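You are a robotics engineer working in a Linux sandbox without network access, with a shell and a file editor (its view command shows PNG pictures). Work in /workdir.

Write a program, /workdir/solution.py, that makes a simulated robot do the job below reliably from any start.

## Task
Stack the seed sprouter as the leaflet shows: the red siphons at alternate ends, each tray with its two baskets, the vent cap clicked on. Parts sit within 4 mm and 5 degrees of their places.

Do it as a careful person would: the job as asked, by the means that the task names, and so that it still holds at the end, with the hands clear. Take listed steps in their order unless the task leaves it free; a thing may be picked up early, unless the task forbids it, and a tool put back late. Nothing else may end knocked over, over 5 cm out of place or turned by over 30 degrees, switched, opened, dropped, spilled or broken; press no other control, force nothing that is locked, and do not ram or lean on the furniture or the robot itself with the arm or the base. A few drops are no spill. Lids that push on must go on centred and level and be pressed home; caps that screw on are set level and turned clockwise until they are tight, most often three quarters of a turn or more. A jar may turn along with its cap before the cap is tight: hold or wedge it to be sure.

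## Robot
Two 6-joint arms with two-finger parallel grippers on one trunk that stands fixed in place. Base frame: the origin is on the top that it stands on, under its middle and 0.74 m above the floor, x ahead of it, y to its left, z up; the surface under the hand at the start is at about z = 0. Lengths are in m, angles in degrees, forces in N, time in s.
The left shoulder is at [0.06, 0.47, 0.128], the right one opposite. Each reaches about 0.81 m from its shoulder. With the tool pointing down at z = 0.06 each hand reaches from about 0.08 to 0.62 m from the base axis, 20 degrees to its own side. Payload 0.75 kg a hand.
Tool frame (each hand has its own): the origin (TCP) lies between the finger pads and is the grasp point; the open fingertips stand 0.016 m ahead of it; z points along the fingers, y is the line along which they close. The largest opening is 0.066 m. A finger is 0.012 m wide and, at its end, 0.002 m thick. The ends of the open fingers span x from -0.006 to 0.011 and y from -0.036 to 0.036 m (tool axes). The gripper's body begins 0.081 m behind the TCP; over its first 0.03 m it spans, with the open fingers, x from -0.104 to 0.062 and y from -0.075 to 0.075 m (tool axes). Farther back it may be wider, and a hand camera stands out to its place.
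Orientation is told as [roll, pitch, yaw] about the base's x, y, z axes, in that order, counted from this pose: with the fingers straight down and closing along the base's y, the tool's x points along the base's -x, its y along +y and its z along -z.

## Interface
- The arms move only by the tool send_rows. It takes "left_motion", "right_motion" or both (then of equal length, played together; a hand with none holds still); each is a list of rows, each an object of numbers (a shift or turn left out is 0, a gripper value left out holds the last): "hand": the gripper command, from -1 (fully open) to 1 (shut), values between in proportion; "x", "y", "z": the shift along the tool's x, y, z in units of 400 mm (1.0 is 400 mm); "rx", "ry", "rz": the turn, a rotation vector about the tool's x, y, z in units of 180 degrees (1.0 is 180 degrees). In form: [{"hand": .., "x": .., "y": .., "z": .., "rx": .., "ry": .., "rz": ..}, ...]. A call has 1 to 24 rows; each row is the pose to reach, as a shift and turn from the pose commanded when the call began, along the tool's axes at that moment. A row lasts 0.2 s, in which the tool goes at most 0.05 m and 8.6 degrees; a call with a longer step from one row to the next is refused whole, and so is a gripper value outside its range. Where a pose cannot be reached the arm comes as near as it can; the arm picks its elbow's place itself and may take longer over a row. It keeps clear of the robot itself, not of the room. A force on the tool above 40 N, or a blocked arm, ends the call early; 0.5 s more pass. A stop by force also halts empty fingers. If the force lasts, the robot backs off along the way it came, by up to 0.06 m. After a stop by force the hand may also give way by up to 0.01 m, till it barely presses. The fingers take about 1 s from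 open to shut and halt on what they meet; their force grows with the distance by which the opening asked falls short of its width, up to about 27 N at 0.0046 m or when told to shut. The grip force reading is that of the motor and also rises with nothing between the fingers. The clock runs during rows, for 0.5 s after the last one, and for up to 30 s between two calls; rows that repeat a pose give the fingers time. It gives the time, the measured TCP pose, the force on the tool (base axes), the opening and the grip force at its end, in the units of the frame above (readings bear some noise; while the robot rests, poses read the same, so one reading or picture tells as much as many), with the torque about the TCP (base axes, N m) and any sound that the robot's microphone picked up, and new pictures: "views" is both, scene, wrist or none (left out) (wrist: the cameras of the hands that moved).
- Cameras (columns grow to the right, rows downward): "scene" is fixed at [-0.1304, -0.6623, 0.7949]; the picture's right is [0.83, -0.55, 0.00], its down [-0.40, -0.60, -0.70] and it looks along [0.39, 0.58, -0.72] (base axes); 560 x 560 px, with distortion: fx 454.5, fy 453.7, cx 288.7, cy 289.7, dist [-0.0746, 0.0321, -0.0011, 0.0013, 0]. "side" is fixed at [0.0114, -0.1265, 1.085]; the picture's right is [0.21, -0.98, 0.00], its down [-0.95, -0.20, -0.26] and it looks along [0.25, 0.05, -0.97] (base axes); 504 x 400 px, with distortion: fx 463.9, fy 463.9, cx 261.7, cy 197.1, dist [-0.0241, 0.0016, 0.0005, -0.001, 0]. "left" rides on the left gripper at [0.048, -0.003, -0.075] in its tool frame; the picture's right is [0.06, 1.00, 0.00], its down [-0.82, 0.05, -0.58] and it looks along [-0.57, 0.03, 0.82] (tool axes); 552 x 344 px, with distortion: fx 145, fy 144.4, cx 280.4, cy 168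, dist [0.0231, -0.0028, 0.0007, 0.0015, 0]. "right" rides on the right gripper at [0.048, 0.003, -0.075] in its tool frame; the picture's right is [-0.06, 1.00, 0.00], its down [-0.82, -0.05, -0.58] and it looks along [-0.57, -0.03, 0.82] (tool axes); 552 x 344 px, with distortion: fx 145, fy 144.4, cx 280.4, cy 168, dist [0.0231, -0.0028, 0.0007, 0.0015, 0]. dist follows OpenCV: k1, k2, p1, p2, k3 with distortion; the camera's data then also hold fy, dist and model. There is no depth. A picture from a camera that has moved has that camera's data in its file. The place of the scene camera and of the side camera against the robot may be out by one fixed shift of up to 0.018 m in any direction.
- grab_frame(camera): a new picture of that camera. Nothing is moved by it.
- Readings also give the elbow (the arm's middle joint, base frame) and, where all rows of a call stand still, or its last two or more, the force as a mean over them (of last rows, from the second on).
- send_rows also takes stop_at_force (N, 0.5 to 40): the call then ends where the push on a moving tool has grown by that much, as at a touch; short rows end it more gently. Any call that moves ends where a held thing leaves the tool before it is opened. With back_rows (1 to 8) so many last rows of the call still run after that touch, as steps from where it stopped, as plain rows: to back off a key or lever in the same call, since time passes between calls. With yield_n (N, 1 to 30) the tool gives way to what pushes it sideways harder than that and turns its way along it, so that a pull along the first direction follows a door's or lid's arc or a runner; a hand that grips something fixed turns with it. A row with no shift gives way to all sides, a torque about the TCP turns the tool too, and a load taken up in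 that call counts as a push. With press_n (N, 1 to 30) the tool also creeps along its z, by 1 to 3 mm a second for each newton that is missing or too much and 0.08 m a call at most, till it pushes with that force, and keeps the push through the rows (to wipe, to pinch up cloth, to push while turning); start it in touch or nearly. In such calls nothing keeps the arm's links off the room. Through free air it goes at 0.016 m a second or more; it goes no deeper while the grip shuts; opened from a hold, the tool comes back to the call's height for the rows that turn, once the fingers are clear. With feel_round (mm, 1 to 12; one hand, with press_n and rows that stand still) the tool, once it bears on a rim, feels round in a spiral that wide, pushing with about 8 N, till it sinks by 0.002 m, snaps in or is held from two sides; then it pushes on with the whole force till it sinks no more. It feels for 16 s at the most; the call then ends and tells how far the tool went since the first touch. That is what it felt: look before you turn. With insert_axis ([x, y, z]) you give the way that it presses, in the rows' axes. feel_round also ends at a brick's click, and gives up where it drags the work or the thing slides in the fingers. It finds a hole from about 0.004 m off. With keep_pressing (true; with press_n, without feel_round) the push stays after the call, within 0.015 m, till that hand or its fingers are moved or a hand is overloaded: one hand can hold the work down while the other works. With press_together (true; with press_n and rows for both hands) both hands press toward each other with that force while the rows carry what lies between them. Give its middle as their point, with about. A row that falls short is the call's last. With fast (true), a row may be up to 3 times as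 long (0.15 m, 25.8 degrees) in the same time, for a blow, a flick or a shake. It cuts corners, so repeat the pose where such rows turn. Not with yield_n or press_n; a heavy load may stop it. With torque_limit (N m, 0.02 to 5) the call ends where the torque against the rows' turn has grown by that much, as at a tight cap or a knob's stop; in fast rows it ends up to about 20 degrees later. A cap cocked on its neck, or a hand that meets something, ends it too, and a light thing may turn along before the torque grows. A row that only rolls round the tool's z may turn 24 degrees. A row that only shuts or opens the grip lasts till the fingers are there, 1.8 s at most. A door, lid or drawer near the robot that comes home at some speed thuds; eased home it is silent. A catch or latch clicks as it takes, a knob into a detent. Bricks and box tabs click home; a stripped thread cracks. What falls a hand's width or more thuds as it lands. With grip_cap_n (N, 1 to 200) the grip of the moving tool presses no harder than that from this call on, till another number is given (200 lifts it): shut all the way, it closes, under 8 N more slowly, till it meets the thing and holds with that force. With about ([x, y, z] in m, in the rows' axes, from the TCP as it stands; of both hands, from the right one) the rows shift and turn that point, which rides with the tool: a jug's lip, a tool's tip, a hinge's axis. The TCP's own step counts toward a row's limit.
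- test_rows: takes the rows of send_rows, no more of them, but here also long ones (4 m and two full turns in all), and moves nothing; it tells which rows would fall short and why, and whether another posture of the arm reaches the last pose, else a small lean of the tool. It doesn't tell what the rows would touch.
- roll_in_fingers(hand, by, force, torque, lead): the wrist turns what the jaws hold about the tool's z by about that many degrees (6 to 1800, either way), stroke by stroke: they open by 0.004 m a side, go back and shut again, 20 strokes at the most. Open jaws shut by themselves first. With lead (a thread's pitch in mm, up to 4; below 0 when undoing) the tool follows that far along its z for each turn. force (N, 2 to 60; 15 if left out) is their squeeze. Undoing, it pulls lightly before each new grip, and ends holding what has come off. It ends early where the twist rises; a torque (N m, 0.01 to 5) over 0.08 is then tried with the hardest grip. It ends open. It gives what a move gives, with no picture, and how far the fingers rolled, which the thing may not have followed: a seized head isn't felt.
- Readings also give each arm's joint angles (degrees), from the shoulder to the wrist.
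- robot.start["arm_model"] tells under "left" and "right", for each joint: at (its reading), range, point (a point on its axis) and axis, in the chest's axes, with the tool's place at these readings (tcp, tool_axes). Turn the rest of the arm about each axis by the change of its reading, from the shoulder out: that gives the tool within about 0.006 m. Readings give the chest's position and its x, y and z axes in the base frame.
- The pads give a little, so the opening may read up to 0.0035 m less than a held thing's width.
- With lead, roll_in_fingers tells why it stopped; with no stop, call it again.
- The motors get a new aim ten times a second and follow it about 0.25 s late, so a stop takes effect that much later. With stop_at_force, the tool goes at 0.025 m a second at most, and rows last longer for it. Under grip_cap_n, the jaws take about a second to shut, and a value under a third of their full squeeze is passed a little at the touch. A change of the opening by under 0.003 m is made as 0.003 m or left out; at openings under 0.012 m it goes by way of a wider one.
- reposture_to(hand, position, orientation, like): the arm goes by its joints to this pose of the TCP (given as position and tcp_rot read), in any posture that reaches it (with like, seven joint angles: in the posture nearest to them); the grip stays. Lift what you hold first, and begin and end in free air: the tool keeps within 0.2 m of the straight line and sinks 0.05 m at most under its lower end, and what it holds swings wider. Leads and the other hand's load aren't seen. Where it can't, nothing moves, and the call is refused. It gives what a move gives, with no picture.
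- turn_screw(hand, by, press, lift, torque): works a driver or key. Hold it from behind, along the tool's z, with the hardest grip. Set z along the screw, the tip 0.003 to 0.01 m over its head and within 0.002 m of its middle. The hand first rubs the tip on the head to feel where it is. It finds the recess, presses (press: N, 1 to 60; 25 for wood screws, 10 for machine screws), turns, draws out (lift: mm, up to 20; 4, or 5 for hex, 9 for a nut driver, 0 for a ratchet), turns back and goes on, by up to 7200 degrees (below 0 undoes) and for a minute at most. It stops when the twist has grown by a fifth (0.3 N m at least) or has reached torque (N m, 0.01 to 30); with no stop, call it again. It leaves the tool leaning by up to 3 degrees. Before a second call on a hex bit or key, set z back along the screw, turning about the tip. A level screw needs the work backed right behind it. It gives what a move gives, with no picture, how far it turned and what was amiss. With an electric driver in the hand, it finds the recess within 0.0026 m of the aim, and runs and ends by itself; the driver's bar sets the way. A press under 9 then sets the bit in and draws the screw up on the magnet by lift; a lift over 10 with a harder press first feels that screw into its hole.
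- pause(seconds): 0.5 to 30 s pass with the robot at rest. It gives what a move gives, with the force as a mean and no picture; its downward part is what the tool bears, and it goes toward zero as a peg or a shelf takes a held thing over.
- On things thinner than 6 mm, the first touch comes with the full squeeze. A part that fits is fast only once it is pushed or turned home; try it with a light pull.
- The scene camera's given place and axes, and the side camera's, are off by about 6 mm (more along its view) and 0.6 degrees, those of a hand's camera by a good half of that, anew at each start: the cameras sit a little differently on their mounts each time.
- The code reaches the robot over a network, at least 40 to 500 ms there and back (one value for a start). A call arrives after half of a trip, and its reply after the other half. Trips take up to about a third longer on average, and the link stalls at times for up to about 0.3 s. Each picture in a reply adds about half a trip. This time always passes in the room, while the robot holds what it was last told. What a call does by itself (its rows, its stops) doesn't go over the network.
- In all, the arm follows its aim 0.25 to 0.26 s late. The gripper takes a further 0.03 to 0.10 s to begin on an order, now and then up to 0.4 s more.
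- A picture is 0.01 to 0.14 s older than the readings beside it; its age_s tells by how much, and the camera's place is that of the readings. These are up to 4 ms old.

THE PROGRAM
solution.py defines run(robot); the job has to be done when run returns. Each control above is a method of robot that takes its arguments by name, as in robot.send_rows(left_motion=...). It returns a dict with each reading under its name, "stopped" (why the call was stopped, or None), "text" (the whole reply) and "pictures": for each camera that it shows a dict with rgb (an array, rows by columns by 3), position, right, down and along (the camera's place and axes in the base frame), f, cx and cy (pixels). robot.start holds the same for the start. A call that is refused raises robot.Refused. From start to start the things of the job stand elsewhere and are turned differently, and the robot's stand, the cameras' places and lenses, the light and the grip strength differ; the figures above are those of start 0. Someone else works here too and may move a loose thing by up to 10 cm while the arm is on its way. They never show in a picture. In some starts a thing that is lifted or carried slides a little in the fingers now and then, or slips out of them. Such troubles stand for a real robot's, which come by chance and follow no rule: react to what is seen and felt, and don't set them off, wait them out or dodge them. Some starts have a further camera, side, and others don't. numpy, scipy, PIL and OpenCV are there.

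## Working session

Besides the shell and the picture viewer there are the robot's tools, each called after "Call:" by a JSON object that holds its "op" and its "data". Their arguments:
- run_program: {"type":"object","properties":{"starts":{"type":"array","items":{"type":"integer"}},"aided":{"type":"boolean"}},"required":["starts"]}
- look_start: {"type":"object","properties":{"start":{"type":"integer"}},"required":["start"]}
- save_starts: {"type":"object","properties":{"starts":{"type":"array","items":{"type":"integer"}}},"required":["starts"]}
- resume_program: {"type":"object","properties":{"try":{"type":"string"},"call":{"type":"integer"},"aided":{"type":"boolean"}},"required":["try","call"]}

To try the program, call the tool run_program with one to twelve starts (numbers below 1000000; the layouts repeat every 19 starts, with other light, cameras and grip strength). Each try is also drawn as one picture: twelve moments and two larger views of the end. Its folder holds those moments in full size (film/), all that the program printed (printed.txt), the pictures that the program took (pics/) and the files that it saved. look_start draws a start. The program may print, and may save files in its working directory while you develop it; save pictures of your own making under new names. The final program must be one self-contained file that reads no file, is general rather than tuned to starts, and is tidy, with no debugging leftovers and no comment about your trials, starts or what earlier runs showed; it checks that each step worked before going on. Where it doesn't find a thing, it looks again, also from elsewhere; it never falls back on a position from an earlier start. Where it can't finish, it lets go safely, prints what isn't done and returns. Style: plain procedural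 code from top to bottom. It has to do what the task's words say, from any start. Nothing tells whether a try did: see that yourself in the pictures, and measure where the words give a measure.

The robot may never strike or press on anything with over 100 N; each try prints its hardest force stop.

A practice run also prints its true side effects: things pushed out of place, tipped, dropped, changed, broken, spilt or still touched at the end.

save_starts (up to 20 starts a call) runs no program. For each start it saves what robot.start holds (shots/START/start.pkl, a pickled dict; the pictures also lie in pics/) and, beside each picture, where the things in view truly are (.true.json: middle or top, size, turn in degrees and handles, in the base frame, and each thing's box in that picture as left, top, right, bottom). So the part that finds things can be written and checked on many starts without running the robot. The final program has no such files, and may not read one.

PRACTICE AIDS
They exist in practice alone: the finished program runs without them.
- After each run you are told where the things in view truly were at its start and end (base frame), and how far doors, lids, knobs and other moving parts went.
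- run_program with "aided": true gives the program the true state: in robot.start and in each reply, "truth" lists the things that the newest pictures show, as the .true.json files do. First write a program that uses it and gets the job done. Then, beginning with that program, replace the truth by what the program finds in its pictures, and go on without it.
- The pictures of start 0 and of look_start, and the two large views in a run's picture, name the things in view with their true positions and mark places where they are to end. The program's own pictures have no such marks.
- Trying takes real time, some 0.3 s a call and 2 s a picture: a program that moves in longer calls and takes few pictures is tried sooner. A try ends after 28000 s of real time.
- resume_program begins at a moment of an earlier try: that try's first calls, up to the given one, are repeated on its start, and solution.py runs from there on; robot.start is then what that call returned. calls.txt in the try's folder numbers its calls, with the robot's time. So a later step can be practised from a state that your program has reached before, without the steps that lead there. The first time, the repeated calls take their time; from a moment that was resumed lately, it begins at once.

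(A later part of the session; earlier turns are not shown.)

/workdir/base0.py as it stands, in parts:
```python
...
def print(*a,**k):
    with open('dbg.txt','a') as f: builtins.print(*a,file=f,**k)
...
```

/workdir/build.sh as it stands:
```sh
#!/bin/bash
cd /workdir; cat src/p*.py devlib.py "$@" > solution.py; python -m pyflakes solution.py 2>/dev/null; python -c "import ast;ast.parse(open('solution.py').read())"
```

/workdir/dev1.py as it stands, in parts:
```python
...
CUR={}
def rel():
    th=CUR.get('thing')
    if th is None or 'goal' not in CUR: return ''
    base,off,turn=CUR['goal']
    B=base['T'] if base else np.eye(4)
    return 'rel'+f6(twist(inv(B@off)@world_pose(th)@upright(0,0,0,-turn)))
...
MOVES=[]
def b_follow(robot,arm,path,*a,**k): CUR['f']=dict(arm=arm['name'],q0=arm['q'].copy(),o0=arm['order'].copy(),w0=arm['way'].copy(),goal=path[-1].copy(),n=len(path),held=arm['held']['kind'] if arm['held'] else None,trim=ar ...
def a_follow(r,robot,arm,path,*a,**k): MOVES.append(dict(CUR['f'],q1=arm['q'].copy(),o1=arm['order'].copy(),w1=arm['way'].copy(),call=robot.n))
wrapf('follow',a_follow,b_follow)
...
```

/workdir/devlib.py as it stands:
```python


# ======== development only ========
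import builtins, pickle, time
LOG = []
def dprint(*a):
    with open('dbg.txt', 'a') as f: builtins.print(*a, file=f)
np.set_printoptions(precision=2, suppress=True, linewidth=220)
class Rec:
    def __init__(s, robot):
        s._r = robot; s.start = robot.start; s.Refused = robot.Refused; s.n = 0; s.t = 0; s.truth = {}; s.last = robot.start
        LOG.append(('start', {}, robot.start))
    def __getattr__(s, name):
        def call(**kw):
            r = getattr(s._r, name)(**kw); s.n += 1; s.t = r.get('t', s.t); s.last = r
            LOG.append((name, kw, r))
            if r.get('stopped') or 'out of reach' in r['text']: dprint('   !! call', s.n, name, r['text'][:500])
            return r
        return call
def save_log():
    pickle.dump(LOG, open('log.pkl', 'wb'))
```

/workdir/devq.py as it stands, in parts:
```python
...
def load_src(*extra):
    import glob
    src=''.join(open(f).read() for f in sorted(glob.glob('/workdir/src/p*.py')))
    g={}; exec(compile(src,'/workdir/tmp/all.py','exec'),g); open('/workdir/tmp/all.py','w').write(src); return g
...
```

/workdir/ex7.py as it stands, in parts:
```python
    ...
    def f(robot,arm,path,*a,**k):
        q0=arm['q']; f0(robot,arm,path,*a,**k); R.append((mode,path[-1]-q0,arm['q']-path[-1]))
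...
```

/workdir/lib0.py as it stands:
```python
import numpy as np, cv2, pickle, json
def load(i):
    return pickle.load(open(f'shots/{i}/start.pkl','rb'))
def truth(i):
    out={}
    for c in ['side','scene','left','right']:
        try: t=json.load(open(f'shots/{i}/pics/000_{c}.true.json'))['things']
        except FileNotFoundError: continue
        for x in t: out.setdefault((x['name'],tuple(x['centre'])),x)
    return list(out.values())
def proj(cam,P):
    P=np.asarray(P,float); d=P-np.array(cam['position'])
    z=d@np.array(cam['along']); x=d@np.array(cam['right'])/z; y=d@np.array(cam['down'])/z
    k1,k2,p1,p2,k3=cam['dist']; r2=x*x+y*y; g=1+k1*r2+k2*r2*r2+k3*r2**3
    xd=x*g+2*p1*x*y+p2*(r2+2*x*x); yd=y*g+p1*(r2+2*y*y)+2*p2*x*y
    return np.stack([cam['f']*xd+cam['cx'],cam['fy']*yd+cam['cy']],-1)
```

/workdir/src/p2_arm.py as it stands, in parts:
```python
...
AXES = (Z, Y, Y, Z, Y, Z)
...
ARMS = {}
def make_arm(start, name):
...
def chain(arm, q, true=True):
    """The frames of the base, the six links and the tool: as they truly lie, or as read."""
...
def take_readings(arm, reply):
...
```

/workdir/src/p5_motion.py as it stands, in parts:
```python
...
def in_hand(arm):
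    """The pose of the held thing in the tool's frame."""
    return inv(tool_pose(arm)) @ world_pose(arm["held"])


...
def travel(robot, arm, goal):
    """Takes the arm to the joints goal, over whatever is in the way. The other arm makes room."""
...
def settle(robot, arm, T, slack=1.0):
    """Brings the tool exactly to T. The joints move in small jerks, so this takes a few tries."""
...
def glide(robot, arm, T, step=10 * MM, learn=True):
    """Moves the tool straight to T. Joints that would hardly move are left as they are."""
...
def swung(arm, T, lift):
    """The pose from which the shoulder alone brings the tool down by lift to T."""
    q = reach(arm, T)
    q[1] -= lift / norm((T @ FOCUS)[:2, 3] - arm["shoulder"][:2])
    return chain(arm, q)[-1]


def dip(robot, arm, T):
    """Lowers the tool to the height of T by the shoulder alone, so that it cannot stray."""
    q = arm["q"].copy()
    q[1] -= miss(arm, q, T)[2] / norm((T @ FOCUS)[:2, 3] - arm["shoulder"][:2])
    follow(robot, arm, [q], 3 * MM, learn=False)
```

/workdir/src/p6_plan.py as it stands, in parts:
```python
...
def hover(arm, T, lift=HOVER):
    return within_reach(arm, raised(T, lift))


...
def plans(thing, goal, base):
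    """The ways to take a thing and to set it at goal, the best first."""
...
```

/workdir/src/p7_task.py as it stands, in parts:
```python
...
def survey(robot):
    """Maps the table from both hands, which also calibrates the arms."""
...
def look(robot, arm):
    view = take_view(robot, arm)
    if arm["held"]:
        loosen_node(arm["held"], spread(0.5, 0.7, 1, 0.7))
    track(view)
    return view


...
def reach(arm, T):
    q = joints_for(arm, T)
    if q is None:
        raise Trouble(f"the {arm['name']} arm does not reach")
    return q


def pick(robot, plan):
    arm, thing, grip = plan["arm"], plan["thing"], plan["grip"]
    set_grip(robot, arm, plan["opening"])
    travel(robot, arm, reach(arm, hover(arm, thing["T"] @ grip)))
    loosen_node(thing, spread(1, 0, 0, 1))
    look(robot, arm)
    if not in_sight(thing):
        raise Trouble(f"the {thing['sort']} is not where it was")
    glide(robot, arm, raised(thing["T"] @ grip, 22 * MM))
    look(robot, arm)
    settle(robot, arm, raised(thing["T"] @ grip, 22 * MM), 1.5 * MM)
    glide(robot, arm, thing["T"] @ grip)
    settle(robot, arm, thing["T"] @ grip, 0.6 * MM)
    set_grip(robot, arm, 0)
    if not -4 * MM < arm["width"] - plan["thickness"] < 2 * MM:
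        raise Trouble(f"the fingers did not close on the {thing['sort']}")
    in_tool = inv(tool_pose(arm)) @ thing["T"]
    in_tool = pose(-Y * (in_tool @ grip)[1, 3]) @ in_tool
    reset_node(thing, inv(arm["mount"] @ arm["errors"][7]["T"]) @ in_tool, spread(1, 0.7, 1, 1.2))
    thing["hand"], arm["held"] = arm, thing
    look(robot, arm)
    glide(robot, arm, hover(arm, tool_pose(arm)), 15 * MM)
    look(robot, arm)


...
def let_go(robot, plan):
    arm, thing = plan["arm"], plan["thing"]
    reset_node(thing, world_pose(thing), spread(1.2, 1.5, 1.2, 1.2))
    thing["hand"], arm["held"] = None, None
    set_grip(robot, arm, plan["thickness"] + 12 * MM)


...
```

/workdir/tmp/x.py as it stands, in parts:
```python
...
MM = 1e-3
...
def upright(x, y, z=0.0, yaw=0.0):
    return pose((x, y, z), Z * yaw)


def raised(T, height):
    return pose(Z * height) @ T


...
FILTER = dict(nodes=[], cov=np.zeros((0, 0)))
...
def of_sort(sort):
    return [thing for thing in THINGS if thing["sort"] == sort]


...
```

View /workdir/start0/pics/000_scene.png

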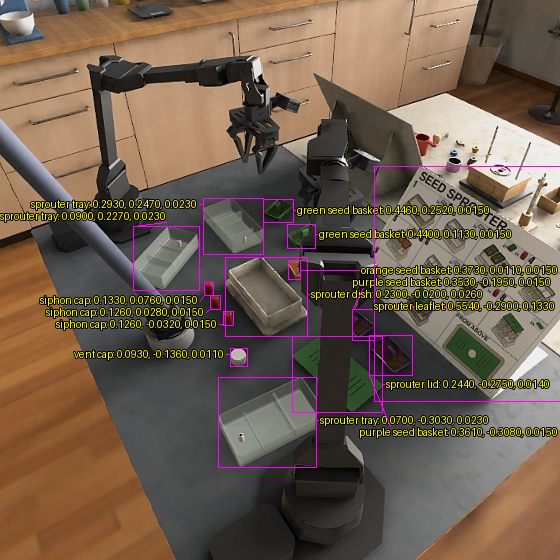

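```bash
cd /workdir && ls runs | tail -20; cat runs/011_start17/dbg.txt 2>/dev/null | head -230 || find runs -name dbg.txt
```

```text
008_start8
009_start0
009_start1
009_start10
009_start11
009_start2
009_start3
009_start4
009_start5
009_start6
009_start7
009_start8
009_start9
010_start17
010_start2
011_start10
011_start17
011_start2
012_start17
012_start2
SURVEY [('orange basket', 16, 0), ('green basket', 4, 0), ('orange basket', 14, 0), ('green basket', 8, 0), ('purple basket', 14, 0), ('lid', 12, 0), ('siphon', 7, 0), ('siphon', 9, 0), ('siphon', 13, 0), ('purple basket', 5, 0), ('leaflet', 0, 0), ('dish', 16, 0), ('tray', 7, 0), ('vent cap', 6, 0), ('tray', 4, 0), ('tray', 5, 0), ('foot', 0, 0), ('pole', 0, 0), ('turret', 0, 0), ('turret', 0, 0)]
PICK tray [0.329, 0.282, -0.0] left (90, 0, 0, 0) call 40 t 55.8
   grip 28.0 -> 27.9
   look 43 thing 1.00/0.74 base    TRUE [0.33, 0.291] yaw -88.0 tilt 0 z [0.0, 0.046]
   glide 44 [ -1.1   0.6   0.2 |  0.1  -0.2   0.2] F [0.4, 0.2, 3.9]
   look 45 thing 1.00/0.69 base    TRUE [0.33, 0.291] yaw -88.0 tilt 0 z [0.0, 0.046]
   settle 0 [ -1.0   0.7  -0.1 |  0.2  -0.2   0.2] -> [ -1.0   0.7  -0.1 |  0.2  -0.2   0.2]
   glide 46 [  0.0   0.2  -1.7 |  0.3   0.1  -0.1] F [0.9, 0.2, 4.1]
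   settle 0 [  0.0   0.2  -1.7 |  0.3   0.1  -0.1] -> [  0.0   0.2  -1.7 |  0.3   0.1  -0.1]
   grip 0.0 -> 5.0
   look 48 thing 0.94/0.59 base   grip[ -0.3  -0.1   0.6 | -0.1  -0.3  -0.0] TRUE [0.33, 0.291] yaw -88.0 tilt 0 z [0.0, 0.046]
   glide 49 [  0.3   1.2  -0.3 | -0.1   0.0   0.1] F [2.2, -0.1, -7.6]
   look 50 thing 0.97/0.58 base   grip[ -0.3   0.3   0.9 |  0.2  -0.3  -0.0] TRUE [0.329, 0.29] yaw -88.0 tilt 0 z [0.06, 0.106]
  PLACE call 50
   look 52 thing 0.94/0.29 base 1.00/0.49 rel[  2.0  27.7  62.1 |  0.2  -0.1   0.3] grip[ -0.3   0.2   0.7 |  0.1  -0.3   0.0] TRUE [0.311, 0.024] yaw -85.0 tilt 0 z [0.109, 0.156]
   glide 53 [ -2.2   0.8  -0.5 |  0.3  -0.2  -0.1] F [1.0, -1.1, 2.1]
   look 54 thing 0.97/0.35 base 0.93/0.41 rel[  1.2   2.5  11.9 | -0.1  -0.0   0.1] grip[ -0.3  -0.3   0.4 | -0.1  -0.4   0.0] TRUE [0.285, 0.023] yaw -85.0 tilt 1 z [0.058, 0.106]
   settle 4 [ -2.1   0.1  -1.0 | -0.7  -0.5  -0.1] -> [  0.2   0.1  -0.4 |  0.1   0.4   0.1]
   look 60 thing 0.97/0.29 base 1.00/0.37 rel[  0.6  -0.6  -0.0 |  0.3   1.1   0.0] grip[ -0.3  -1.7  -0.4 | -1.2  -0.4  -0.2] TRUE [0.282, 0.024] yaw -85.0 tilt 0 z [0.047, 0.093]
   grip 17.5 -> 17.0
   glide 62 [ -0.4   0.8  -3.2 |  0.4   0.2  -0.0] F [0.6, 0.0, -4.7]
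   look 63 thing 1.00/0.35 base 1.00/0.37 rel[ -0.5  -0.1  -0.6 |  0.5   0.6   0.1]  TRUE [0.282, 0.024] yaw -85.0 tilt 0 z [0.047, 0.093]
PICK green basket [0.548, 0.299, -0.0] left (90, 0, 0, np.float64(3.0)) call 63 t 103.5
   grip 26.0 -> 26.0
   look 66 thing 0.73/0.78 base    TRUE [0.55, 0.312] yaw 59.0 tilt 0 z [0.0, 0.03]
   glide 67 [  2.9  -1.1   4.3 | -0.3  -0.6   0.2] F [2.2, -1.4, 4.3]
   look 68 thing 0.96/0.68 base    TRUE [0.55, 0.312] yaw 59.0 tilt 0 z [0.0, 0.03]
   settle 1 [  3.3  -0.8   4.9 | -0.2  -0.6   0.8] -> [ -1.0  -0.9   0.6 | -0.0  -0.1  -0.1]
   glide 70 [ -2.1  -0.6   0.0 | -0.0  -0.1  -0.1] F [1.0, -0.2, 4.1]
   settle 7 [ -2.1  -0.6   0.0 | -0.0  -0.1  -0.1] -> [  1.9   0.0   0.4 | -0.5  -0.1   0.1]
   grip 0.0 -> 6.8
   look 79 thing 1.00/0.58 base   grip[ -2.0  -0.8  -1.8 |  0.1   1.4   0.1] TRUE [0.548, 0.31] yaw 58.0 tilt 0 z [0.0, 0.03]
   glide 80 [ -0.4  -0.6  -1.1 |  0.0  -0.1  -0.1] F [0.4, -0.3, -5.4]
   look 81 thing 0.99/0.58 base   grip[ -1.5  -0.7  -2.5 |  0.4  -0.6  -0.0] TRUE [0.549, 0.311] yaw 58.0 tilt 0 z [0.061, 0.091]
  PLACE call 81
   look 84 thing 0.93/0.58 base 1.00/0.15 rel[  0.2   0.1  60.1 |  0.7  -0.0   0.3] grip[ -2.9  -0.9  -2.8 |  0.4   0.3   0.1] TRUE [0.278, 0.078] yaw -85.0 tilt 0 z [0.115, 0.145]
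   glide 85 [ -0.9  -1.0   2.8 | -0.2  -0.1  -0.0] F [0.1, -0.9, 4.5]
   look 86 thing 0.82/0.58 base 1.00/0.10 rel[ -1.2   1.0  39.2 |  0.0   0.2   0.1] grip[ -3.0  -1.0  -2.8 |  0.3   0.4   0.1] TRUE [0.279, 0.079] yaw -85.0 tilt 1 z [0.093, 0.124]
   settle 1 [ -0.5  -1.4   2.6 | -1.0  -0.4  -0.1] -> [  0.2  -0.1  -0.8 |  0.3  -0.1  -0.1]
   glide 89 [ -0.2  -0.3  -4.8 |  0.5  -0.2   0.4] F [-1.8, 0.0, 12.7]
   look 90 thing - base 1.00/0.17 rel[ -0.5   0.2   0.9 | -0.1  -0.4  -0.4] grip[ -2.9  -1.0  -2.8 |  0.3   0.4   0.1] TRUE [0.278, 0.079] yaw -85.0 tilt 0 z [0.056, 0.086]
   grip 19.0 -> 18.9
   glide 92 [ -0.2   0.8  -0.8 |  0.3   0.3  -0.0] F [0.4, -1.3, -5.9]
   look 93 thing 0.95/0.75 base 1.00/0.25 rel[  1.2  -0.2  -0.2 |  1.8   0.1  -0.3]  TRUE [0.278, 0.079] yaw -85.0 tilt 0 z [0.056, 0.086]
PICK green basket [0.53, 0.14, -0.0] left (90, 8, np.float64(0.0), 0) call 93 t 146.2
   grip 26.0 -> 25.7
   look 97 thing 0.70/0.91 base    TRUE [0.533, 0.153] yaw -105.0 tilt 0 z [0.0, 0.03]
   glide 98 [  1.9  -2.6   1.0 | -0.1  -0.2  -0.2] F [2.4, -1.6, 3.8]
   look 99 thing 0.62/0.72 base    TRUE [0.533, 0.153] yaw -105.0 tilt 0 z [0.0, 0.03]
   settle 2 [  2.1  -2.1   0.9 | -0.1  -0.2  -0.1] -> [  0.9  -0.6   1.0 | -0.2  -0.6   0.2]
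   glide 102 [ -2.3   0.1  -2.4 |  0.4   0.1  -0.1] F [1.9, -1.7, 3.6]
   settle 7 [ -2.3   0.1  -2.4 |  0.4   0.1  -0.1] -> [  0.2   0.6  -0.9 | -0.7  -0.1  -0.1]
   grip 0.0 -> 6.8
   look 111 thing 0.72/0.59 base   grip[ -0.7  -1.0  -0.8 |  0.2   0.9   0.3] TRUE [0.533, 0.151] yaw -105.0 tilt 0 z [0.0, 0.03]
   glide 112 [  1.9  -0.9   1.1 | -0.0  -0.1  -0.1] F [-0.3, -1.1, -5.9]
   look 113 thing 0.76/0.60 base   grip[ -0.1  -1.4  -1.6 | -0.9  -0.3   0.6] TRUE [0.531, 0.152] yaw -105.0 tilt 0 z [0.058, 0.089]
  PLACE call 113
   look 115 thing 0.86/0.42 base 1.00/0.40 rel[  1.6   3.2  55.6 |  0.3   0.1  -0.3] grip[  0.1  -2.5   0.7 | -0.9  -0.4   0.6] TRUE [0.285, 0.017] yaw -85.0 tilt 1 z [0.111, 0.143]
   glide 116 [  0.9   0.8  -2.0 |  0.1  -0.4  -0.1] F [5.8, -12.3, 2.2]
   look 117 thing 0.94/0.43 base 1.00/0.34 rel[  0.8  -0.4  43.3 | -0.1  -0.1   0.2] grip[  0.1  -2.5   1.5 | -0.8  -0.7   0.6] TRUE [0.281, 0.017] yaw -85.0 tilt 2 z [0.099, 0.131]
   settle 7 [  0.6   0.5  -1.4 | -0.6  -0.4  -0.2] -> [ -1.0   0.8  -6.8 |  0.5   0.7  -0.1]
   glide 126 [  0.7   0.7  -2.8 | -0.1   0.4   0.5] F [2.3, -6.3, 15.9]
   look 127 thing - base 0.98/0.31 rel[  0.6  -0.5  -1.1 |  0.4   0.1  -0.5] grip[  0.0  -2.5   1.6 | -0.8  -0.7   0.6] TRUE [0.28, 0.017] yaw -85.0 tilt 0 z [0.056, 0.086]
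   grip 19.0 -> 18.9
   glide 129 [ -0.7  -0.8  -0.7 |  0.2  -0.0  -0.1] F [-0.8, -0.3, -4.6]
   look 130 thing 0.90/0.86 base 1.00/0.39 rel[ -0.4   2.0  -0.7 | -2.0  -0.3  -0.2]  TRUE [0.281, 0.017] yaw -85.0 tilt 0 z [0.056, 0.086]
PICK siphon [0.158, 0.089, 0.0] left (0, 8, 0, np.float64(1.3)) call 130 t 195.8
   grip 34.0 -> 33.8
   look 133 thing 0.85/1.00 base    TRUE [0.162, 0.099] yaw -104.0 tilt 0 z [0.0, 0.029]
   glide 134 [ -0.5   0.5   0.0 |  0.0  -0.1   0.7] F [-0.5, -1.9, 4.1]
   look 135 thing 0.88/1.00 base    TRUE [0.162, 0.099] yaw -104.0 tilt 0 z [0.0, 0.029]
   settle 0 [ -0.5   0.5   0.0 |  0.0  -0.1   0.6] -> [ -0.5   0.5   0.0 |  0.0  -0.1   0.6]
   glide 136 [ -1.5   0.5  -0.7 | -0.3   0.0  -0.5] F [0.0, -1.4, 4.8]
   settle 5 [ -1.5   0.5  -0.7 | -0.3   0.0  -0.5] -> [  0.5   0.2  -1.8 | -0.1  -0.3   0.3]
   grip 0.0 -> 17.7
   look 143 thing 0.93/0.43 base   grip[  0.4  -0.8   2.8 |  0.6   0.2  -0.1] TRUE [0.162, 0.099] yaw -104.0 tilt 0 z [0.0, 0.029]
   glide 144 [  0.1  -1.6  -0.5 | -0.4   0.0  -0.0] F [-0.4, -0.1, -6.2]
   look 145 thing 1.00/0.46 base   grip[  0.6   0.1   2.6 |  3.1   0.7  -0.1] TRUE [0.162, 0.101] yaw -103.0 tilt 1 z [0.061, 0.09]
  PLACE call 145
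   look 148 thing 1.00/0.51 base 1.00/0.42 rel[  1.3   0.8  64.3 |  3.3  -2.5  -0.6] grip[  1.4  -0.7   2.2 |  0.1  -1.6   0.7] TRUE [0.287, -0.043] yaw 167.0 tilt 4 z [0.119, 0.15]
   glide 149 [  0.3  -1.1  -3.1 | -0.0   0.2   0.3] F [0.6, -3.1, 4.3]
   look 150 thing 1.00/0.20 base 1.00/0.28 rel[ -1.4  -0.3  23.3 |  0.6  -0.8  -0.2] grip[  2.0  -1.1   2.0 | -0.3  -2.3   0.6] TRUE [0.287, -0.041] yaw 168.0 tilt 1 z [0.079, 0.108]
   settle 7 [  0.8  -2.0  -3.5 |  0.1   0.4   0.2] -> [ -0.2  -0.0   0.7 | -0.1   0.2  -0.1]
   glide 159 [  0.2  -0.6  -4.7 | -0.4  -0.1   0.1] F [2.6, -3.6, 15.6]
   look 160 thing - base 1.00/0.20 rel[ -1.4  -0.3   0.8 | -0.1   0.5  -0.1] grip[  2.0  -1.1   2.2 | -0.3  -2.3   0.6] TRUE [0.287, -0.042] yaw 168.0 tilt 3 z [0.056, 0.086]
   grip 31.0 -> 30.7
   glide 162 [  0.5  -1.3  10.2 | -0.9  -0.4  -0.0] F [-6.3, 14.2, -4.4]
   look 163 thing 1.00/1.00 base 0.81/0.34 rel[ -0.4  -0.2   0.6 | -0.7  -0.2  -0.1]  TRUE [0.287, -0.041] yaw 168.0 tilt 0 z [0.056, 0.085]
PICK tray [0.123, -0.214, -0.0] right (90, 0, 0, 0) call 163 t 244.1
   grip 28.0 -> 27.9
   look 168 thing 1.00/0.68 base    TRUE [0.13, -0.206] yaw -147.0 tilt 0 z [0.0, 0.046]
   glide 169 [  0.7  -2.1  -1.5 | -0.1  -0.1  -0.4] F [0.4, -0.2, 4.0]
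   look 170 thing 0.95/0.63 base    TRUE [0.13, -0.206] yaw -147.0 tilt 0 z [0.0, 0.046]
   settle 1 [  0.6  -2.0  -1.9 | -0.1  -0.1  -0.4] -> [  0.6   0.3   0.7 | -0.1  -0.2   0.3]
   glide 172 [ -1.5   1.6  -0.7 | -0.0   0.2   0.1] F [1.4, 0.9, 4.3]
   settle 4 [ -1.5   1.6  -0.7 | -0.0   0.2   0.1] -> [ -0.1  -0.4   1.0 |  0.0  -0.1   0.1]
   grip 0.0 -> 5.0
   look 178 thing 0.95/0.48 base   grip[ -2.0   1.0  -0.3 | -0.5  -0.6  -0.1] TRUE [0.131, -0.206] yaw -147.0 tilt 0 z [0.0, 0.046]
   glide 179 [ -0.5   1.5   1.4 |  0.2   0.2   0.2] F [0.5, 1.1, -8.3]
   look 180 thing 0.98/0.39 base   grip[ -2.0   1.3  -0.2 | -0.3  -0.7  -0.1] TRUE [0.131, -0.207] yaw -148.0 tilt 0 z [0.059, 0.105]
  PLACE call 180
   look 184 thing 0.87/0.16 base 1.00/0.37 rel[  1.4  32.0  66.5 | -0.1  -0.6  -0.1] grip[ -2.0   1.3  -0.0 | -0.2  -0.6  -0.1] TRUE [0.248, 0.023] yaw 95.0 tilt 1 z [0.152, 0.202]
   glide 185 [  0.2   0.5   2.5 | -0.1  -0.1  -0.0] F [-0.3, 0.4, 2.6]
   look 186 thing 0.87/0.21 base - rel[ -0.5   0.2   8.4 |  0.0  -0.2   0.2] grip[ -2.0   1.3   0.1 | -0.2  -0.5  -0.1] TRUE [0.281, 0.025] yaw 95.0 tilt 1 z [0.095, 0.143]
   settle 3 [  0.2   0.9   2.8 |  0.6  -0.4  -0.2] -> [  0.2   0.1   0.5 |  0.1  -0.2   0.1]
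   look 191 thing 0.84/0.20 base - rel[ -1.1   0.5  -0.0 |  0.4   0.3  -0.2] grip[ -1.9   1.3   0.2 |  0.0  -0.4  -0.1] TRUE [0.281, 0.024] yaw 95.0 tilt 0 z [0.088, 0.134]
   grip 17.5 -> 17.0
   glide 193 [ -1.7  -1.3   0.7 |  0.2   0.2   0.2] F [-7.8, -14.2, -5.4]
   look 194 thing 1.00/0.32 base - rel[  0.7   0.5   0.1 |  0.0   0.6  -0.1]  TRUE [0.281, 0.024] yaw 95.0 tilt 0 z [0.088, 0.134]
PICK orange basket [0.418, 0.106, -0.0] left (90, 0, 0, np.float64(3.0)) call 194 t 294.9
   grip 26.0 -> 25.7
   look 199 thing 0.86/0.78 base    TRUE [0.424, 0.117] yaw 10.0 tilt 0 z [0.0, 0.03]
   glide 200 [ -1.6   1.2  -2.9 |  0.7   0.4   0.0] F [1.6, -1.2, 4.4]
   look 201 thing 0.93/0.67 base    TRUE [0.424, 0.117] yaw 10.0 tilt 0 z [0.0, 0.03]
   settle 1 [ -1.3   1.4  -2.9 |  0.7   0.4   0.2] -> [  0.3   0.0   0.6 |  0.2  -0.1  -0.2]
   glide 203 [  0.0  -0.1  -1.6 |  0.2  -0.2   0.1] F [1.2, -1.0, 4.1]
   settle 0 [  0.0  -0.1  -1.6 |  0.2  -0.2   0.1] -> [  0.0  -0.1  -1.6 |  0.2  -0.2   0.1]
   grip 0.0 -> 6.8
   look 205 thing 0.96/0.56 base   grip[  0.3  -0.2   0.4 | -0.2  -2.1  -0.0] TRUE [0.422, 0.117] yaw 10.0 tilt 0 z [0.0, 0.03]
   glide 206 [  3.1  -2.0   6.8 | -0.7  -0.9   0.0] F [-0.3, -0.5, -4.6]
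   look 207 thing 0.96/0.57 base   grip[  0.6  -0.7   0.7 | -0.6  -3.3   0.1] TRUE [0.419, 0.119] yaw 10.0 tilt 1 z [0.052, 0.084]
  PLACE call 207
   look 211 thing 0.83/0.59 base 1.00/0.42 rel[ 17.0   6.5  57.9 | -3.6  -0.5   0.3] grip[ -2.4  -0.9   0.5 | -0.2   0.4  -0.1] TRUE [0.278, -0.016] yaw 95.0 tilt 3 z [0.151, 0.186]
   glide 212 [  1.2   0.2   4.9 | -0.6  -0.1   0.1] F [-8.3, 18.4, -6.9]
   look 213 thing 0.85/0.59 base 0.97/0.23 rel[ -0.1   1.1  37.4 | -0.7  -1.2  -0.3] grip[ -2.8  -0.5   0.4 |  0.4   1.1   0.1] TRUE [0.286, -0.033] yaw 95.0 tilt 1 z [0.132, 0.163]
   settle 7 [  1.2   0.2   4.5 | -1.9   0.4   0.3] -> [  0.3  -0.3   1.9 | -0.0  -0.1  -0.0]
   glide 222 [  0.1   1.1  -6.9 |  0.8  -0.1   0.2] F [8.3, -18.7, 4.1]
   look 223 thing - base 0.99/0.21 rel[ -0.8   0.4   3.2 |  0.2   1.0  -0.2] grip[ -2.8  -0.5   0.3 |  0.4   1.1   0.1] TRUE [0.287, -0.034] yaw 95.0 tilt 2 z [0.097, 0.13]
   grip 19.0 -> 18.9
   glide 225 [  0.8  -0.8   2.4 | -0.2  -0.1   0.2] F [2.4, -4.8, -3.0]
   look 226 thing 0.96/0.86 base 0.99/0.43 rel[ -1.5  -0.4   1.8 | -1.2   1.7  -0.3]  TRUE [0.288, -0.034] yaw 95.0 tilt 0 z [0.097, 0.127]
PICK orange basket [0.417, -0.025, 0.0] left (90, -8, np.float64(1.4), np.float64(0.0)) call 226 t 350.1
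   grip 26.0 -> 25.7
   look 231 thing 0.93/0.83 base    TRUE [0.425, -0.012] yaw -23.0 tilt 0 z [0.0, 0.03]
   glide 232 [ -0.9  -0.5  -2.3 |  0.3  -0.3   0.3] F [-11.7, 16.0, -2.1]
   look 233 thing 0.93/0.65 base    TRUE [0.425, -0.012] yaw -23.0 tilt 0 z [0.0, 0.03]
   settle 0 [ -0.8  -0.7  -2.1 |  0.3  -0.3   0.3] -> [ -0.8  -0.7  -2.1 |  0.3  -0.3   0.3]
   glide 234 [  0.4   2.2   1.6 |  0.7  -0.8  -0.0] F [5.0, -6.4, 2.6]
   settle 4 [  0.4   2.2   1.6 |  0.7  -0.8  -0.0] -> [ -0.2   0.5  -1.1 | -0.1   0.4  -0.3]
   grip 0.0 -> 6.8
   look 240 thing 0.94/0.55 base   grip[ -1.7  -0.1  -0.8 | -0.6   0.8  -0.2] TRUE [0.425, -0.011] yaw -23.0 tilt 0 z [0.0, 0.03]
   glide 241 [  1.9  -0.9   5.6 | -0.5  -0.6   0.1] F [0.7, -1.1, -6.5]
   look 242 thing 0.87/0.55 base   grip[ -1.9  -0.8   0.1 | -0.9  -0.2   0.2] TRUE [0.411, 0.005] yaw -23.0 tilt 1 z [0.054, 0.085]
  PLACE call 242
   look 246 thing 1.00/0.40 base 1.00/0.34 rel[  0.1   0.8  58.0 |  1.0  -0.0  -0.0] grip[ -2.9  -0.8   0.4 | -0.4   0.8   0.2] TRUE [0.28, 0.03] yaw -85.0 tilt 1 z [0.155, 0.186]
   glide 247 [  0.5   0.0  -5.2 |  0.9   0.1   0.0] F [6.6, -11.2, 1.8]
   look 248 thing 1.00/0.39 base 0.98/0.35 rel[ -0.3   0.1  47.1 |  0.4   1.5   0.0] grip[ -3.2  -0.6   0.3 |  0.2   1.3   0.2] TRUE [0.281, 0.03] yaw -85.0 tilt 1 z [0.144, 0.176]
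   settle 3 [  0.2   0.3  -5.3 |  0.8  -0.7  -0.0] -> [ -0.1  -0.1   1.8 | -0.2  -0.1   0.1]
   glide 253 [ -1.1   1.9  -4.1 |  0.2   0.1   0.0] F [7.2, -13.3, 4.8]
   look 254 thing - base 0.99/0.36 rel[ -1.8  -1.0   0.0 | -0.1   0.1  -0.0] grip[ -3.2  -0.6   0.3 |  0.2   1.3   0.2] TRUE [0.282, 0.028] yaw -85.0 tilt 1 z [0.097, 0.129]
   grip 19.0 -> 18.9
   glide 256 [  0.5   1.7  -4.0 |  0.6   0.0   0.1] F [-2.5, 2.2, -4.3]
   look 257 thing 1.00/0.68 base 1.00/0.38 rel[ -1.0  -0.2  -2.0 |  2.3   0.2  -0.1]  TRUE [0.282, 0.028] yaw -85.0 tilt 0 z [0.097, 0.127]
PICK siphon [0.115, 0.087, 0.0] left (0, 0, 0, np.float64(1.5)) call 257 t 402.7
   grip 34.0 -> 33.8
   look 260 thing 1.00/1.00 base    TRUE [0.118, 0.095] yaw -129.0 tilt 0 z [0.0, 0.029]
   glide 261 [  0.5  -0.9  -0.2 |  0.2   0.2  -0.3] F [-0.2, -1.1, 4.4]
   look 262 thing 0.92/1.00 base    TRUE [0.118, 0.095] yaw -129.0 tilt 0 z [0.0, 0.029]
   settle 0 [  0.1  -0.9  -0.3 |  0.3   0.2  -0.4] -> [  0.1  -0.9  -0.3 |  0.3   0.2  -0.4]
   glide 263 [ -0.1  -0.8  -0.4 | -0.3   0.1   0.2] F [0.0, -1.3, 3.5]
   settle 1 [ -0.1  -0.8  -0.4 | -0.3   0.1   0.2] -> [ -0.2  -0.3   0.8 | -0.1   0.1   0.2]
   grip 0.0 -> 17.4
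   look 266 thing 0.93/0.40 base   grip[  0.0  -1.0  -0.9 | -0.4  -0.4  -0.2] TRUE [0.118, 0.095] yaw -129.0 tilt 0 z [0.0, 0.029]
   glide 267 [  0.5  -1.1   2.8 | -0.4   0.0   0.0] F [0.3, -0.1, -6.4]
   look 268 thing 1.00/0.40 base   grip[  0.2  -0.9  -0.8 | -0.0  -0.6  -0.1] TRUE [0.117, 0.096] yaw -129.0 tilt 0 z [0.057, 0.086]
  PLACE call 268
   look 271 thing 1.00/0.39 base 0.71/0.28 rel[  0.1   0.8  59.7 | -0.4   0.7   0.2] grip[  0.1  -0.9  -0.6 | -0.3  -1.3  -0.2] TRUE [0.276, 0.087] yaw 109.0 tilt 0 z [0.155, 0.184]
   glide 272 [ -0.1  -0.3  -1.2 | -0.1  -0.0  -0.2] F [-0.1, -1.3, 3.8]
   look 273 thing 1.00/0.21 base 0.62/0.31 rel[  0.3  -0.2  20.4 | -0.4  -0.9   0.4] grip[ -0.3  -1.1   0.0 | -0.6  -0.4  -0.4] TRUE [0.277, 0.087] yaw 109.0 tilt 1 z [0.117, 0.146]
   settle 3 [  0.0  -0.6  -0.6 | -1.8  -0.1  -0.4] -> [ -0.2  -0.0  -0.1 |  0.2   0.1   0.1]
   glide 278 [ -0.2  -0.1  -4.3 | -0.0  -0.1   0.1] F [1.1, -3.6, 17.1]
   look 279 thing - base 0.49/0.29 rel[ -0.0  -0.2   0.3 |  0.1  -0.0  -0.1] grip[ -0.3  -1.1  -0.0 | -0.6  -0.4  -0.4] TRUE [0.277, 0.087] yaw 109.0 tilt 0 z [0.097, 0.126]
   grip 31.0 -> 31.6
   glide 281 [  0.4  -0.2  -0.6 | -0.2  -0.1   0.0] F [0.4, -1.3, -5.8]
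   look 282 thing 0.93/1.00 base 0.91/0.45 rel[ -1.6   0.0   0.4 |  0.4   0.0  -0.1]  TRUE [0.277, 0.087] yaw 109.0 tilt 0 z [0.097, 0.126]
PICK tray [0.138, 0.244, 0.0] left (-90, 0, np.float64(0.1), 0) call 282 t 441.9
   grip 28.0 -> 28.5
   look 285 thing 1.00/0.75 base    TRUE [0.139, 0.251] yaw -31.0 tilt 0 z [0.0, 0.046]
   glide 286 [ -0.2  -0.1  -0.2 | -0.3   0.1  -0.0] F [0.8, -0.6, 5.2]
   look 287 thing 0.96/0.70 base    TRUE [0.139, 0.251] yaw -31.0 tilt 0 z [0.0, 0.046]
   settle 0 [ -0.1  -0.1  -0.3 | -0.3   0.1  -0.0] -> [ -0.1  -0.1  -0.3 | -0.3   0.1  -0.0]
   glide 288 [ -0.0  -0.9  -0.1 |  0.2   0.2  -0.0] F [0.9, 0.3, 5.1]
   settle 2 [ -0.0  -0.9  -0.1 |  0.2   0.2  -0.0] -> [  0.1  -0.0   1.3 | -0.3   0.2  -0.0]
   grip 0.0 -> 5.0
   look 292 thing 0.95/0.62 base   grip[  1.7  -1.0  -1.2 | -0.1   0.2  -0.1] TRUE [0.14, 0.251] yaw -31.0 tilt 0 z [0.0, 0.046]
   glide 293 [  1.4   0.7  -0.5 |  0.4  -0.1   0.4] F [0.4, -2.1, -7.6]
   look 294 thing 0.91/0.56 base   grip[  1.7  -1.2  -1.2 | -0.2   0.2  -0.1] TRUE [0.138, 0.25] yaw -32.0 tilt 0 z [0.06, 0.107]
  PLACE call 294
   look 296 thing 0.96/0.32 base 1.00/0.36 rel[ -2.1 -28.2  62.9 |  0.0  -0.3  -0.1] grip[  1.7  -1.3  -1.1 | -0.1   0.1   0.0] TRUE [0.253, 0.021] yaw -85.0 tilt 0 z [0.191, 0.238]
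   glide 297 [  0.2   1.0   2.2 |  0.2  -0.0   0.1] F [-1.0, -1.9, 3.7]
   look 298 thing 0.95/0.29 base 1.00/0.08 rel[  1.1  -0.5   8.9 |  0.0  -0.1  -0.1] grip[  1.7  -1.2  -1.2 |  0.0   0.1   0.1] TRUE [0.281, 0.02] yaw -85.0 tilt 0 z [0.137, 0.184]
   settle 7 [  0.3   1.3   2.0 | -0.6  -0.3   0.1] -> [  1.1  -1.4   1.5 |  0.0   0.2  -0.1]
   look 307 thing 0.96/0.29 base 1.00/0.07 rel[ -2.1  -0.2   0.3 | -0.2  -0.1   0.0] grip[  1.7  -1.2  -1.2 | -0.0  -0.2   0.1] TRUE [0.281, 0.023] yaw -85.0 tilt 0 z [0.129, 0.175]
   grip 17.5 -> 17.0
   glide 309 [ -0.5   2.2   3.5 | -0.3  -0.1   0.3] F [-6.4, 12.5, -5.6]
   look 310 thing 0.91/0.38 base 1.00/0.11 rel[  0.2   0.2   0.3 |  0.1   0.9   0.2]  TRUE [0.282, 0.023] yaw -85.0 tilt 0 z [0.129, 0.175]
PICK purple basket [0.442, -0.16, 0.0] right (0, 24, np.float64(0.0), np.float64(1.8)) call 310 t 479.4
   grip 38.0 -> 38.1
   look 315 thing 0.90/1.00 base    TRUE [0.451, -0.148] yaw 8.0 tilt 0 z [0.0, 0.03]
   glide 316 [ -1.9  -2.3  -2.2 | -0.1   0.3  -0.2] F [1.0, 1.1, 4.3]
   look 317 thing 0.70/0.87 base    TRUE [0.451, -0.148] yaw 8.0 tilt 0 z [0.0, 0.03]
   settle 2 [ -2.0  -2.1  -2.5 | -0.1   0.3   0.0] -> [  0.0  -1.4   2.5 | -0.3   0.2  -0.2]
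   glide 320 [ -0.1  -0.3  -2.6 | -0.1   0.5  -0.4] F [1.5, 1.1, 4.9]
   settle 2 [ -0.1  -0.3  -2.6 | -0.1   0.5  -0.4] -> [  0.4   0.3   2.0 |  0.3   0.0   0.1]
   grip 0.0 -> 20.8
   look 324 thing 0.61/0.66 base   grip[ -0.8   1.0  -0.4 | -0.4   1.3   0.3] TRUE [0.451, -0.147] yaw 8.0 tilt 0 z [0.0, 0.03]
   glide 325 [ -0.1   1.4   3.1 |  0.4   0.1  -0.1] F [0.7, -0.3, -6.1]
   look 326 thing 0.61/0.66 base   grip[ -0.8   1.2   0.2 | -0.3   0.7   0.1] TRUE [0.451, -0.148] yaw 8.0 tilt 0 z [0.057, 0.087]
  PLACE call 326
   look 329 thing 0.76/0.65 base 1.00/0.13 rel[ -1.0  -0.2  59.8 | -0.6   2.6   0.3] grip[ -0.6   0.8  -0.5 | -0.5  -1.7   0.9] TRUE [0.278, 0.081] yaw 95.0 tilt 1 z [0.198, 0.229]
   glide 330 [  0.8   0.5  -1.1 |  0.1  -0.1   0.2] F [-1.0, -3.9, 0.9]
   look 331 thing 0.67/0.65 base 1.00/0.13 rel[  0.2  -0.5  43.5 |  0.3   0.5  -0.2] grip[ -0.6   1.0  -0.6 |  0.1  -2.1   1.0] TRUE [0.277, 0.081] yaw 95.0 tilt 2 z [0.181, 0.213]
   settle 2 [  0.4  -0.2  -1.5 |  0.0  -0.0   0.2] -> [ -0.0   0.0   2.4 |  0.3   0.3  -0.2]
   glide 335 [ -0.1  -0.3  -4.9 | -0.2   0.4   0.0] F [7.8, 15.2, 4.0]
   look 336 thing - base 1.00/0.25 rel[  0.3   0.3   1.1 |  0.4   0.2  -0.1] grip[ -0.6   0.9  -0.8 |  0.1  -2.1   1.0] TRUE [0.278, 0.081] yaw 95.0 tilt 2 z [0.138, 0.171]
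   grip 33.0 -> 32.9
   glide 338 [ -1.5  -0.4  -3.9 | -0.5   0.5   0.2] F [-8.1, -16.4, -7.7]
   look 339 thing 0.85/1.00 base 1.00/0.46 rel[ -2.3   0.6  -1.1 |  0.7   0.9  -0.1]  TRUE [0.278, 0.081] yaw 95.0 tilt 0 z [0.138, 0.168]
PICK purple basket [0.402, -0.389, 0.0] right (90, -8, 0, np.float64(0.8)) call 339 t 525.3
   grip 26.0 -> 25.7
   look 344 thing 0.95/0.70 base    TRUE [0.415, -0.378] yaw 151.0 tilt 0 z [0.0, 0.03]
   glide 345 [  1.2   0.3  -1.5 |  0.2  -0.0   0.3] F [1.2, -0.3, 4.0]
   look 346 thing 1.00/0.66 base    TRUE [0.415, -0.378] yaw 151.0 tilt 0 z [0.0, 0.03]
   settle 0 [  1.2   0.3  -1.7 |  0.2  -0.0   0.4] -> [  1.2   0.3  -1.7 |  0.2  -0.0   0.4]
   glide 347 [  0.7  -0.4  -0.2 |  0.1  -0.1   0.2] F [1.6, -0.3, 4.1]
   settle 6 [  0.7  -0.4  -0.2 |  0.1  -0.1   0.2] -> [  0.3   0.0   2.3 | -0.2   0.0   0.1]
   grip 0.0 -> 6.8
   look 355 thing 0.96/0.55 base   grip[ -0.6   1.1  -2.0 |  0.2   0.2   0.1] TRUE [0.414, -0.378] yaw 152.0 tilt 0 z [0.0, 0.03]
   glide 356 [  0.2  -0.3  -1.1 | -0.1   0.2   0.2] F [1.5, -0.4, -6.2]
   look 357 thing 1.00/0.54 base   grip[ -0.9   1.4  -1.3 |  0.5   0.6  -0.1] TRUE [0.414, -0.377] yaw 152.0 tilt 0 z [0.061, 0.091]
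```

```bash
cd /workdir && export OMP_NUM_THREADS=1 && cat > k1.py <<'E'
from devq import *
g=load_src(); globals().update({k:v for k,v in g.items() if not k.startswith('__')})
for run_ in ('011_start17','011_start10','011_start2'):
    L=pickle.load(open(f'runs/{run_}/log.pkl','rb')); M=pickle.load(open(f'runs/{run_}/moves.pkl','rb'))
    FILTER.update(nodes=[],cov=np.zeros((0,0)))
    A={n:make_arm(L[0][2],n) for n in ('left','right')}
    D=[]
    for m in M:
        r=L[m['call']][2]; a=A[m['arm']]; n=m['arm']
        fr=chain(a,m['q1'],False); p=fr[-1][:3,3]
        ax=np.array([f[:3,:3]@x for f,x in zip(fr[1:],AXES)]); lev=p-np.array([f[:3,3] for f in fr[1:7]])
        J=np.c_[np.cross(ax,lev),ax]
        tau=J@np.r_[r[n+'_force'],r[n+'_moment']]
        q=m['q1']
        D.append(np.r_[tau,m['o1']-q,np.sin(q[1]),np.sin(q[1]+q[2]),1])
    D=np.array(D); print(run_,len(D))
    for j in range(6):
        Xr=np.c_[D[:,6+j],D[:,12:]]; c,res,_,_=np.linalg.lstsq(Xr,D[:,j],rcond=None)
        print(j,'K Nm/rad',c.round(2),'rms',(Xr@c-D[:,j]).std().round(3),'tau sd',D[:,j].std().round(3),'dq sd',np.degrees(D[:,6+j].std()).round(2), 'tau range',D[:,j].min().round(2),D[:,j].max().round(2))
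print(L[60][2]['text'])
E
python k1.py; cat t9.py
```

```text
011_start17 249
0 K Nm/rad [-34.61   0.15   0.05  -0.15] rms 0.334 tau sd 0.347 dq sd 0.15 tau range -1.59 1.26
1 K Nm/rad [-30.04  -0.48   0.34  -0.75] rms 1.628 tau sd 1.735 dq sd 1.16 tau range -8.65 3.46
2 K Nm/rad [-189.41    0.21   -2.88    1.66] rms 2.063 tau sd 2.584 dq sd 0.47 tau range -6.12 4.78
3 K Nm/rad [-8.95  0.05 -0.05  0.04] rms 0.134 tau sd 0.137 dq sd 0.18 tau range -0.43 0.41
4 K Nm/rad [32.62  0.52 -3.82  3.14] rms 1.865 tau sd 1.892 dq sd 0.35 tau range -4.47 3.82
5 K Nm/rad [-2.29 -0.    0.02 -0.02] rms 0.031 tau sd 0.033 dq sd 0.25 tau range -0.08 0.09
011_start10 155
0 K Nm/rad [-47.3    0.14   0.33  -0.41] rms 0.461 tau sd 0.482 dq sd 0.16 tau range -1.52 1.6
1 K Nm/rad [-24.66  -0.49   6.04  -6.08] rms 1.829 tau sd 1.915 dq sd 1.06 tau range -6.87 3.44
2 K Nm/rad [-208.2     0.52   -4.6     2.67] rms 2.22 tau sd 2.992 dq sd 0.56 tau range -5.96 5.29
3 K Nm/rad [-10.75   0.01   0.18  -0.17] rms 0.172 tau sd 0.176 dq sd 0.2 tau range -0.62 0.53
4 K Nm/rad [41.54  0.8  -1.91  1.32] rms 1.997 tau sd 2.022 dq sd 0.34 tau range -4.47 4.15
5 K Nm/rad [-0.9   0.01 -0.04  0.03] rms 0.028 tau sd 0.028 dq sd 0.25 tau range -0.06 0.08
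011_start2 159
0 K Nm/rad [-33.49  -0.04  -0.24   0.25] rms 0.392 tau sd 0.405 dq sd 0.17 tau range -1.28 1.51
1 K Nm/rad [-26.01  -0.69   5.43  -5.51] rms 2.05 tau sd 2.149 dq sd 1.16 tau range -9.16 3.55
2 K Nm/rad [-204.69   -0.51   -5.      3.09] rms 2.33 tau sd 3.116 dq sd 0.6 tau range -7.43 5.35
3 K Nm/rad [-14.96  -0.    -0.05   0.05] rms 0.142 tau sd 0.151 dq sd 0.19 tau range -0.47 0.48
4 K Nm/rad [78.72  0.29 -4.47  3.75] rms 2.058 tau sd 2.125 dq sd 0.38 tau range -4.61 4.17
5 K Nm/rad [-1.69  0.02 -0.06  0.05] rms 0.028 tau sd 0.03 dq sd 0.25 tau range -0.07 0.08
t: 96.8
left_position: [0.3181, 0.0167, 0.0914]
left_tcp_rot: [-2.0, 2.5, 3.7]
left_force: [8.7, -13.4, -0.2]
left_moment: [0.22, 0.23, 0.03]
left_width: 0.0051
left_gripper_force: 32.2
left_joint angles: [59.1, 35.6, 0.0, 63.3, 3.2, 80.5, 62.3]
left_elbow: [0.174, 0.278, 0.337]
right_position: [0.2169, -0.4324, 0.2386]
right_tcp_rot: [-0.3, -0.1, 19.7]
right_force: [1.5, 0.5, 0.6]
right_moment: [0.01, -0.04, -0.03]
right_width: 0.066
right_gripper_force: 0.0
right_joint angles: [13.8, -37.8, 0.0, 120.8, -0.2, 96.9, -6.0]
right_elbow: [-0.0729, -0.503, 0.4021]
left joints allow a turn about the tool's z of: [230.0, -110.0]
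chest position: [0.0001, 0.0, 0.128]
chest axes: [[1.0, 0.0, 0.0], [0.0, 1.0, 0.0], [0.0, 0.0, 1.0]]
from devq import *
import time
for s in map(int,sys.argv[1:]):
    g=load_src(); globals().update(g); st=pickle.load(open(f'shots/{s}/start.pkl','rb')); t0=time.time()
    for n in ('left','right'): ARMS[n]=make_arm(st,n)
    for sort,x,y,yaw in truth_of(s):
        THINGS.append(new_thing(SORTS[sort][0] if sort in SORTS else sort,upright(x,y,0,yaw),sort))
    for k,T in (('foot',np.eye(4)),('pole',np.eye(4)),('turret',upright(0.06,0.47)),('turret',upright(0.06,-0.47))): THINGS.append(new_thing(k,T))
    base=of_sort('dish')[0]; base['placed']=True; out=[]
    if base['T'][1,0]>0: base['T']=base['T']@upright(0,0,0,np.pi)
    def put(sort,base,off):
        goal=base['T']@off; C=[t for t in of_sort(sort) if not t['placed']]
        if sort=='siphon': C=sorted(C,key=lambda t:distance(BODIES['dish'],apply(inv(of_sort('dish')[0]['T']),t['T'][:3,3])))[:1]
        P=sorted(sum((plans(t,goal,base) for t in C),[]),key=lambda p:p['cost'])
        if P: t=P[0]['thing']; out.append('%s:%s%s'%(sort[:3],P[0]['arm']['name'][0],P[0]['note'] if P[0]['cost']>4.5 else ''))
        else:
            t=C[0]; pk=plans(t,t['T'],None); out.append('NONE:%s%s%s'%(sort[:3],t['T'][:2,3],'relay'+str(pk[0]['note']) if pk else 'NOPICK'))
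        t['T']=goal; t['placed']=True; return t
    for k,col in enumerate(('green','orange','purple')):
        base=put('tray',base,upright(0,0,(41 if k else 47)*MM,np.pi*(k>0)))
        for x in (-56.5,7): put(col+' basket',base,upright(x*MM,0,7*MM))
        put('siphon',base,upright(65*MM,0,7*MM))
    base=put('lid',base,upright(0,0,41*MM)); put('vent cap',base,upright(0,0,8*MM))
    print(s,'t%.0f'%(time.time()-t0),of_sort('dish')[0]['T'][:2,3],' '.join(out).replace('np.float64','').replace(', ',','),flush=True)
```

```bash
cd /workdir && sed -i 's/settle(robot, arm, raised(thing\["T"\] @ grip, 22 \* MM), 1.5 \* MM)/settle(robot, arm, raised(thing["T"] @ grip, 22 * MM), 2)/; s/settle(robot, arm, thing\["T"\] @ grip, 0.6 \* MM)/settle(robot, arm, thing["T"] @ grip, 1.5)/' src/p7_task.py && sed -i "s/,w0=arm\['way'\].copy()//; s/,w1=arm\['way'\].copy()//" dev1.py && cat > ex8.py <<'E'
def _run(robot):
    for name in ("left", "right"):
        ARMS[name] = make_arm(robot.start, name)
    survey(robot)
    lid=of_sort('lid')[0]; cap=of_sort('vent cap')[0]; lid['placed']=True
    off=upright(0,0,10*MM)
    plan=plans(cap,lid['T']@off,lid)[0]; arm=plan['arm']; n=arm['name']
    pick(robot,plan); CUR['goal']=(lid,off,plan['turn'])
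    def target(lift): return raised(lid["T"] @ off @ upright(0, 0, 0, plan["turn"]) @ inv(in_hand(arm)), lift)
    travel(robot, arm, reach(arm, hover(arm, target(0)))); look(robot,arm)
    glide(robot, arm, target(24*MM)); look(robot,arm)
    settle(robot, arm, swung(arm, target(17*MM), 7 * MM)); look(robot,arm)
    def show(tag):
        r=robot.last; dprint('  ',tag,rel(),'F',r[n+'_force'],r.get(n+'_mean force'),'q',np.degrees(arm['q']),'o-q',np.degrees(arm['order']-arm['q']),[l for l in r['text'].split('\n') if not l.startswith(('left','right','chest','t:'))])
    for h in (12,7,2,-3):
        dip(robot,arm,target(h*MM)); show('dip %d'%h)
    look(robot,arm)
    for F in (4,8,12,18,24,30):
        r=robot.send_rows(**{n+'_motion':[{}]*10},press_n=F); take_readings(arm,r); show('press %d'%F); look(robot,arm)
    dprint(list(r.keys()))
    let_go(robot,plan); show('open')
    r=robot.send_rows(**{n+'_motion':[dict(z=-0.05*k) for k in (1,2,3,3)]}); take_readings(arm,r); show('up'); look(robot,arm)
E
./build.sh dev1.py ex8.py
```

```text
(no output)
```

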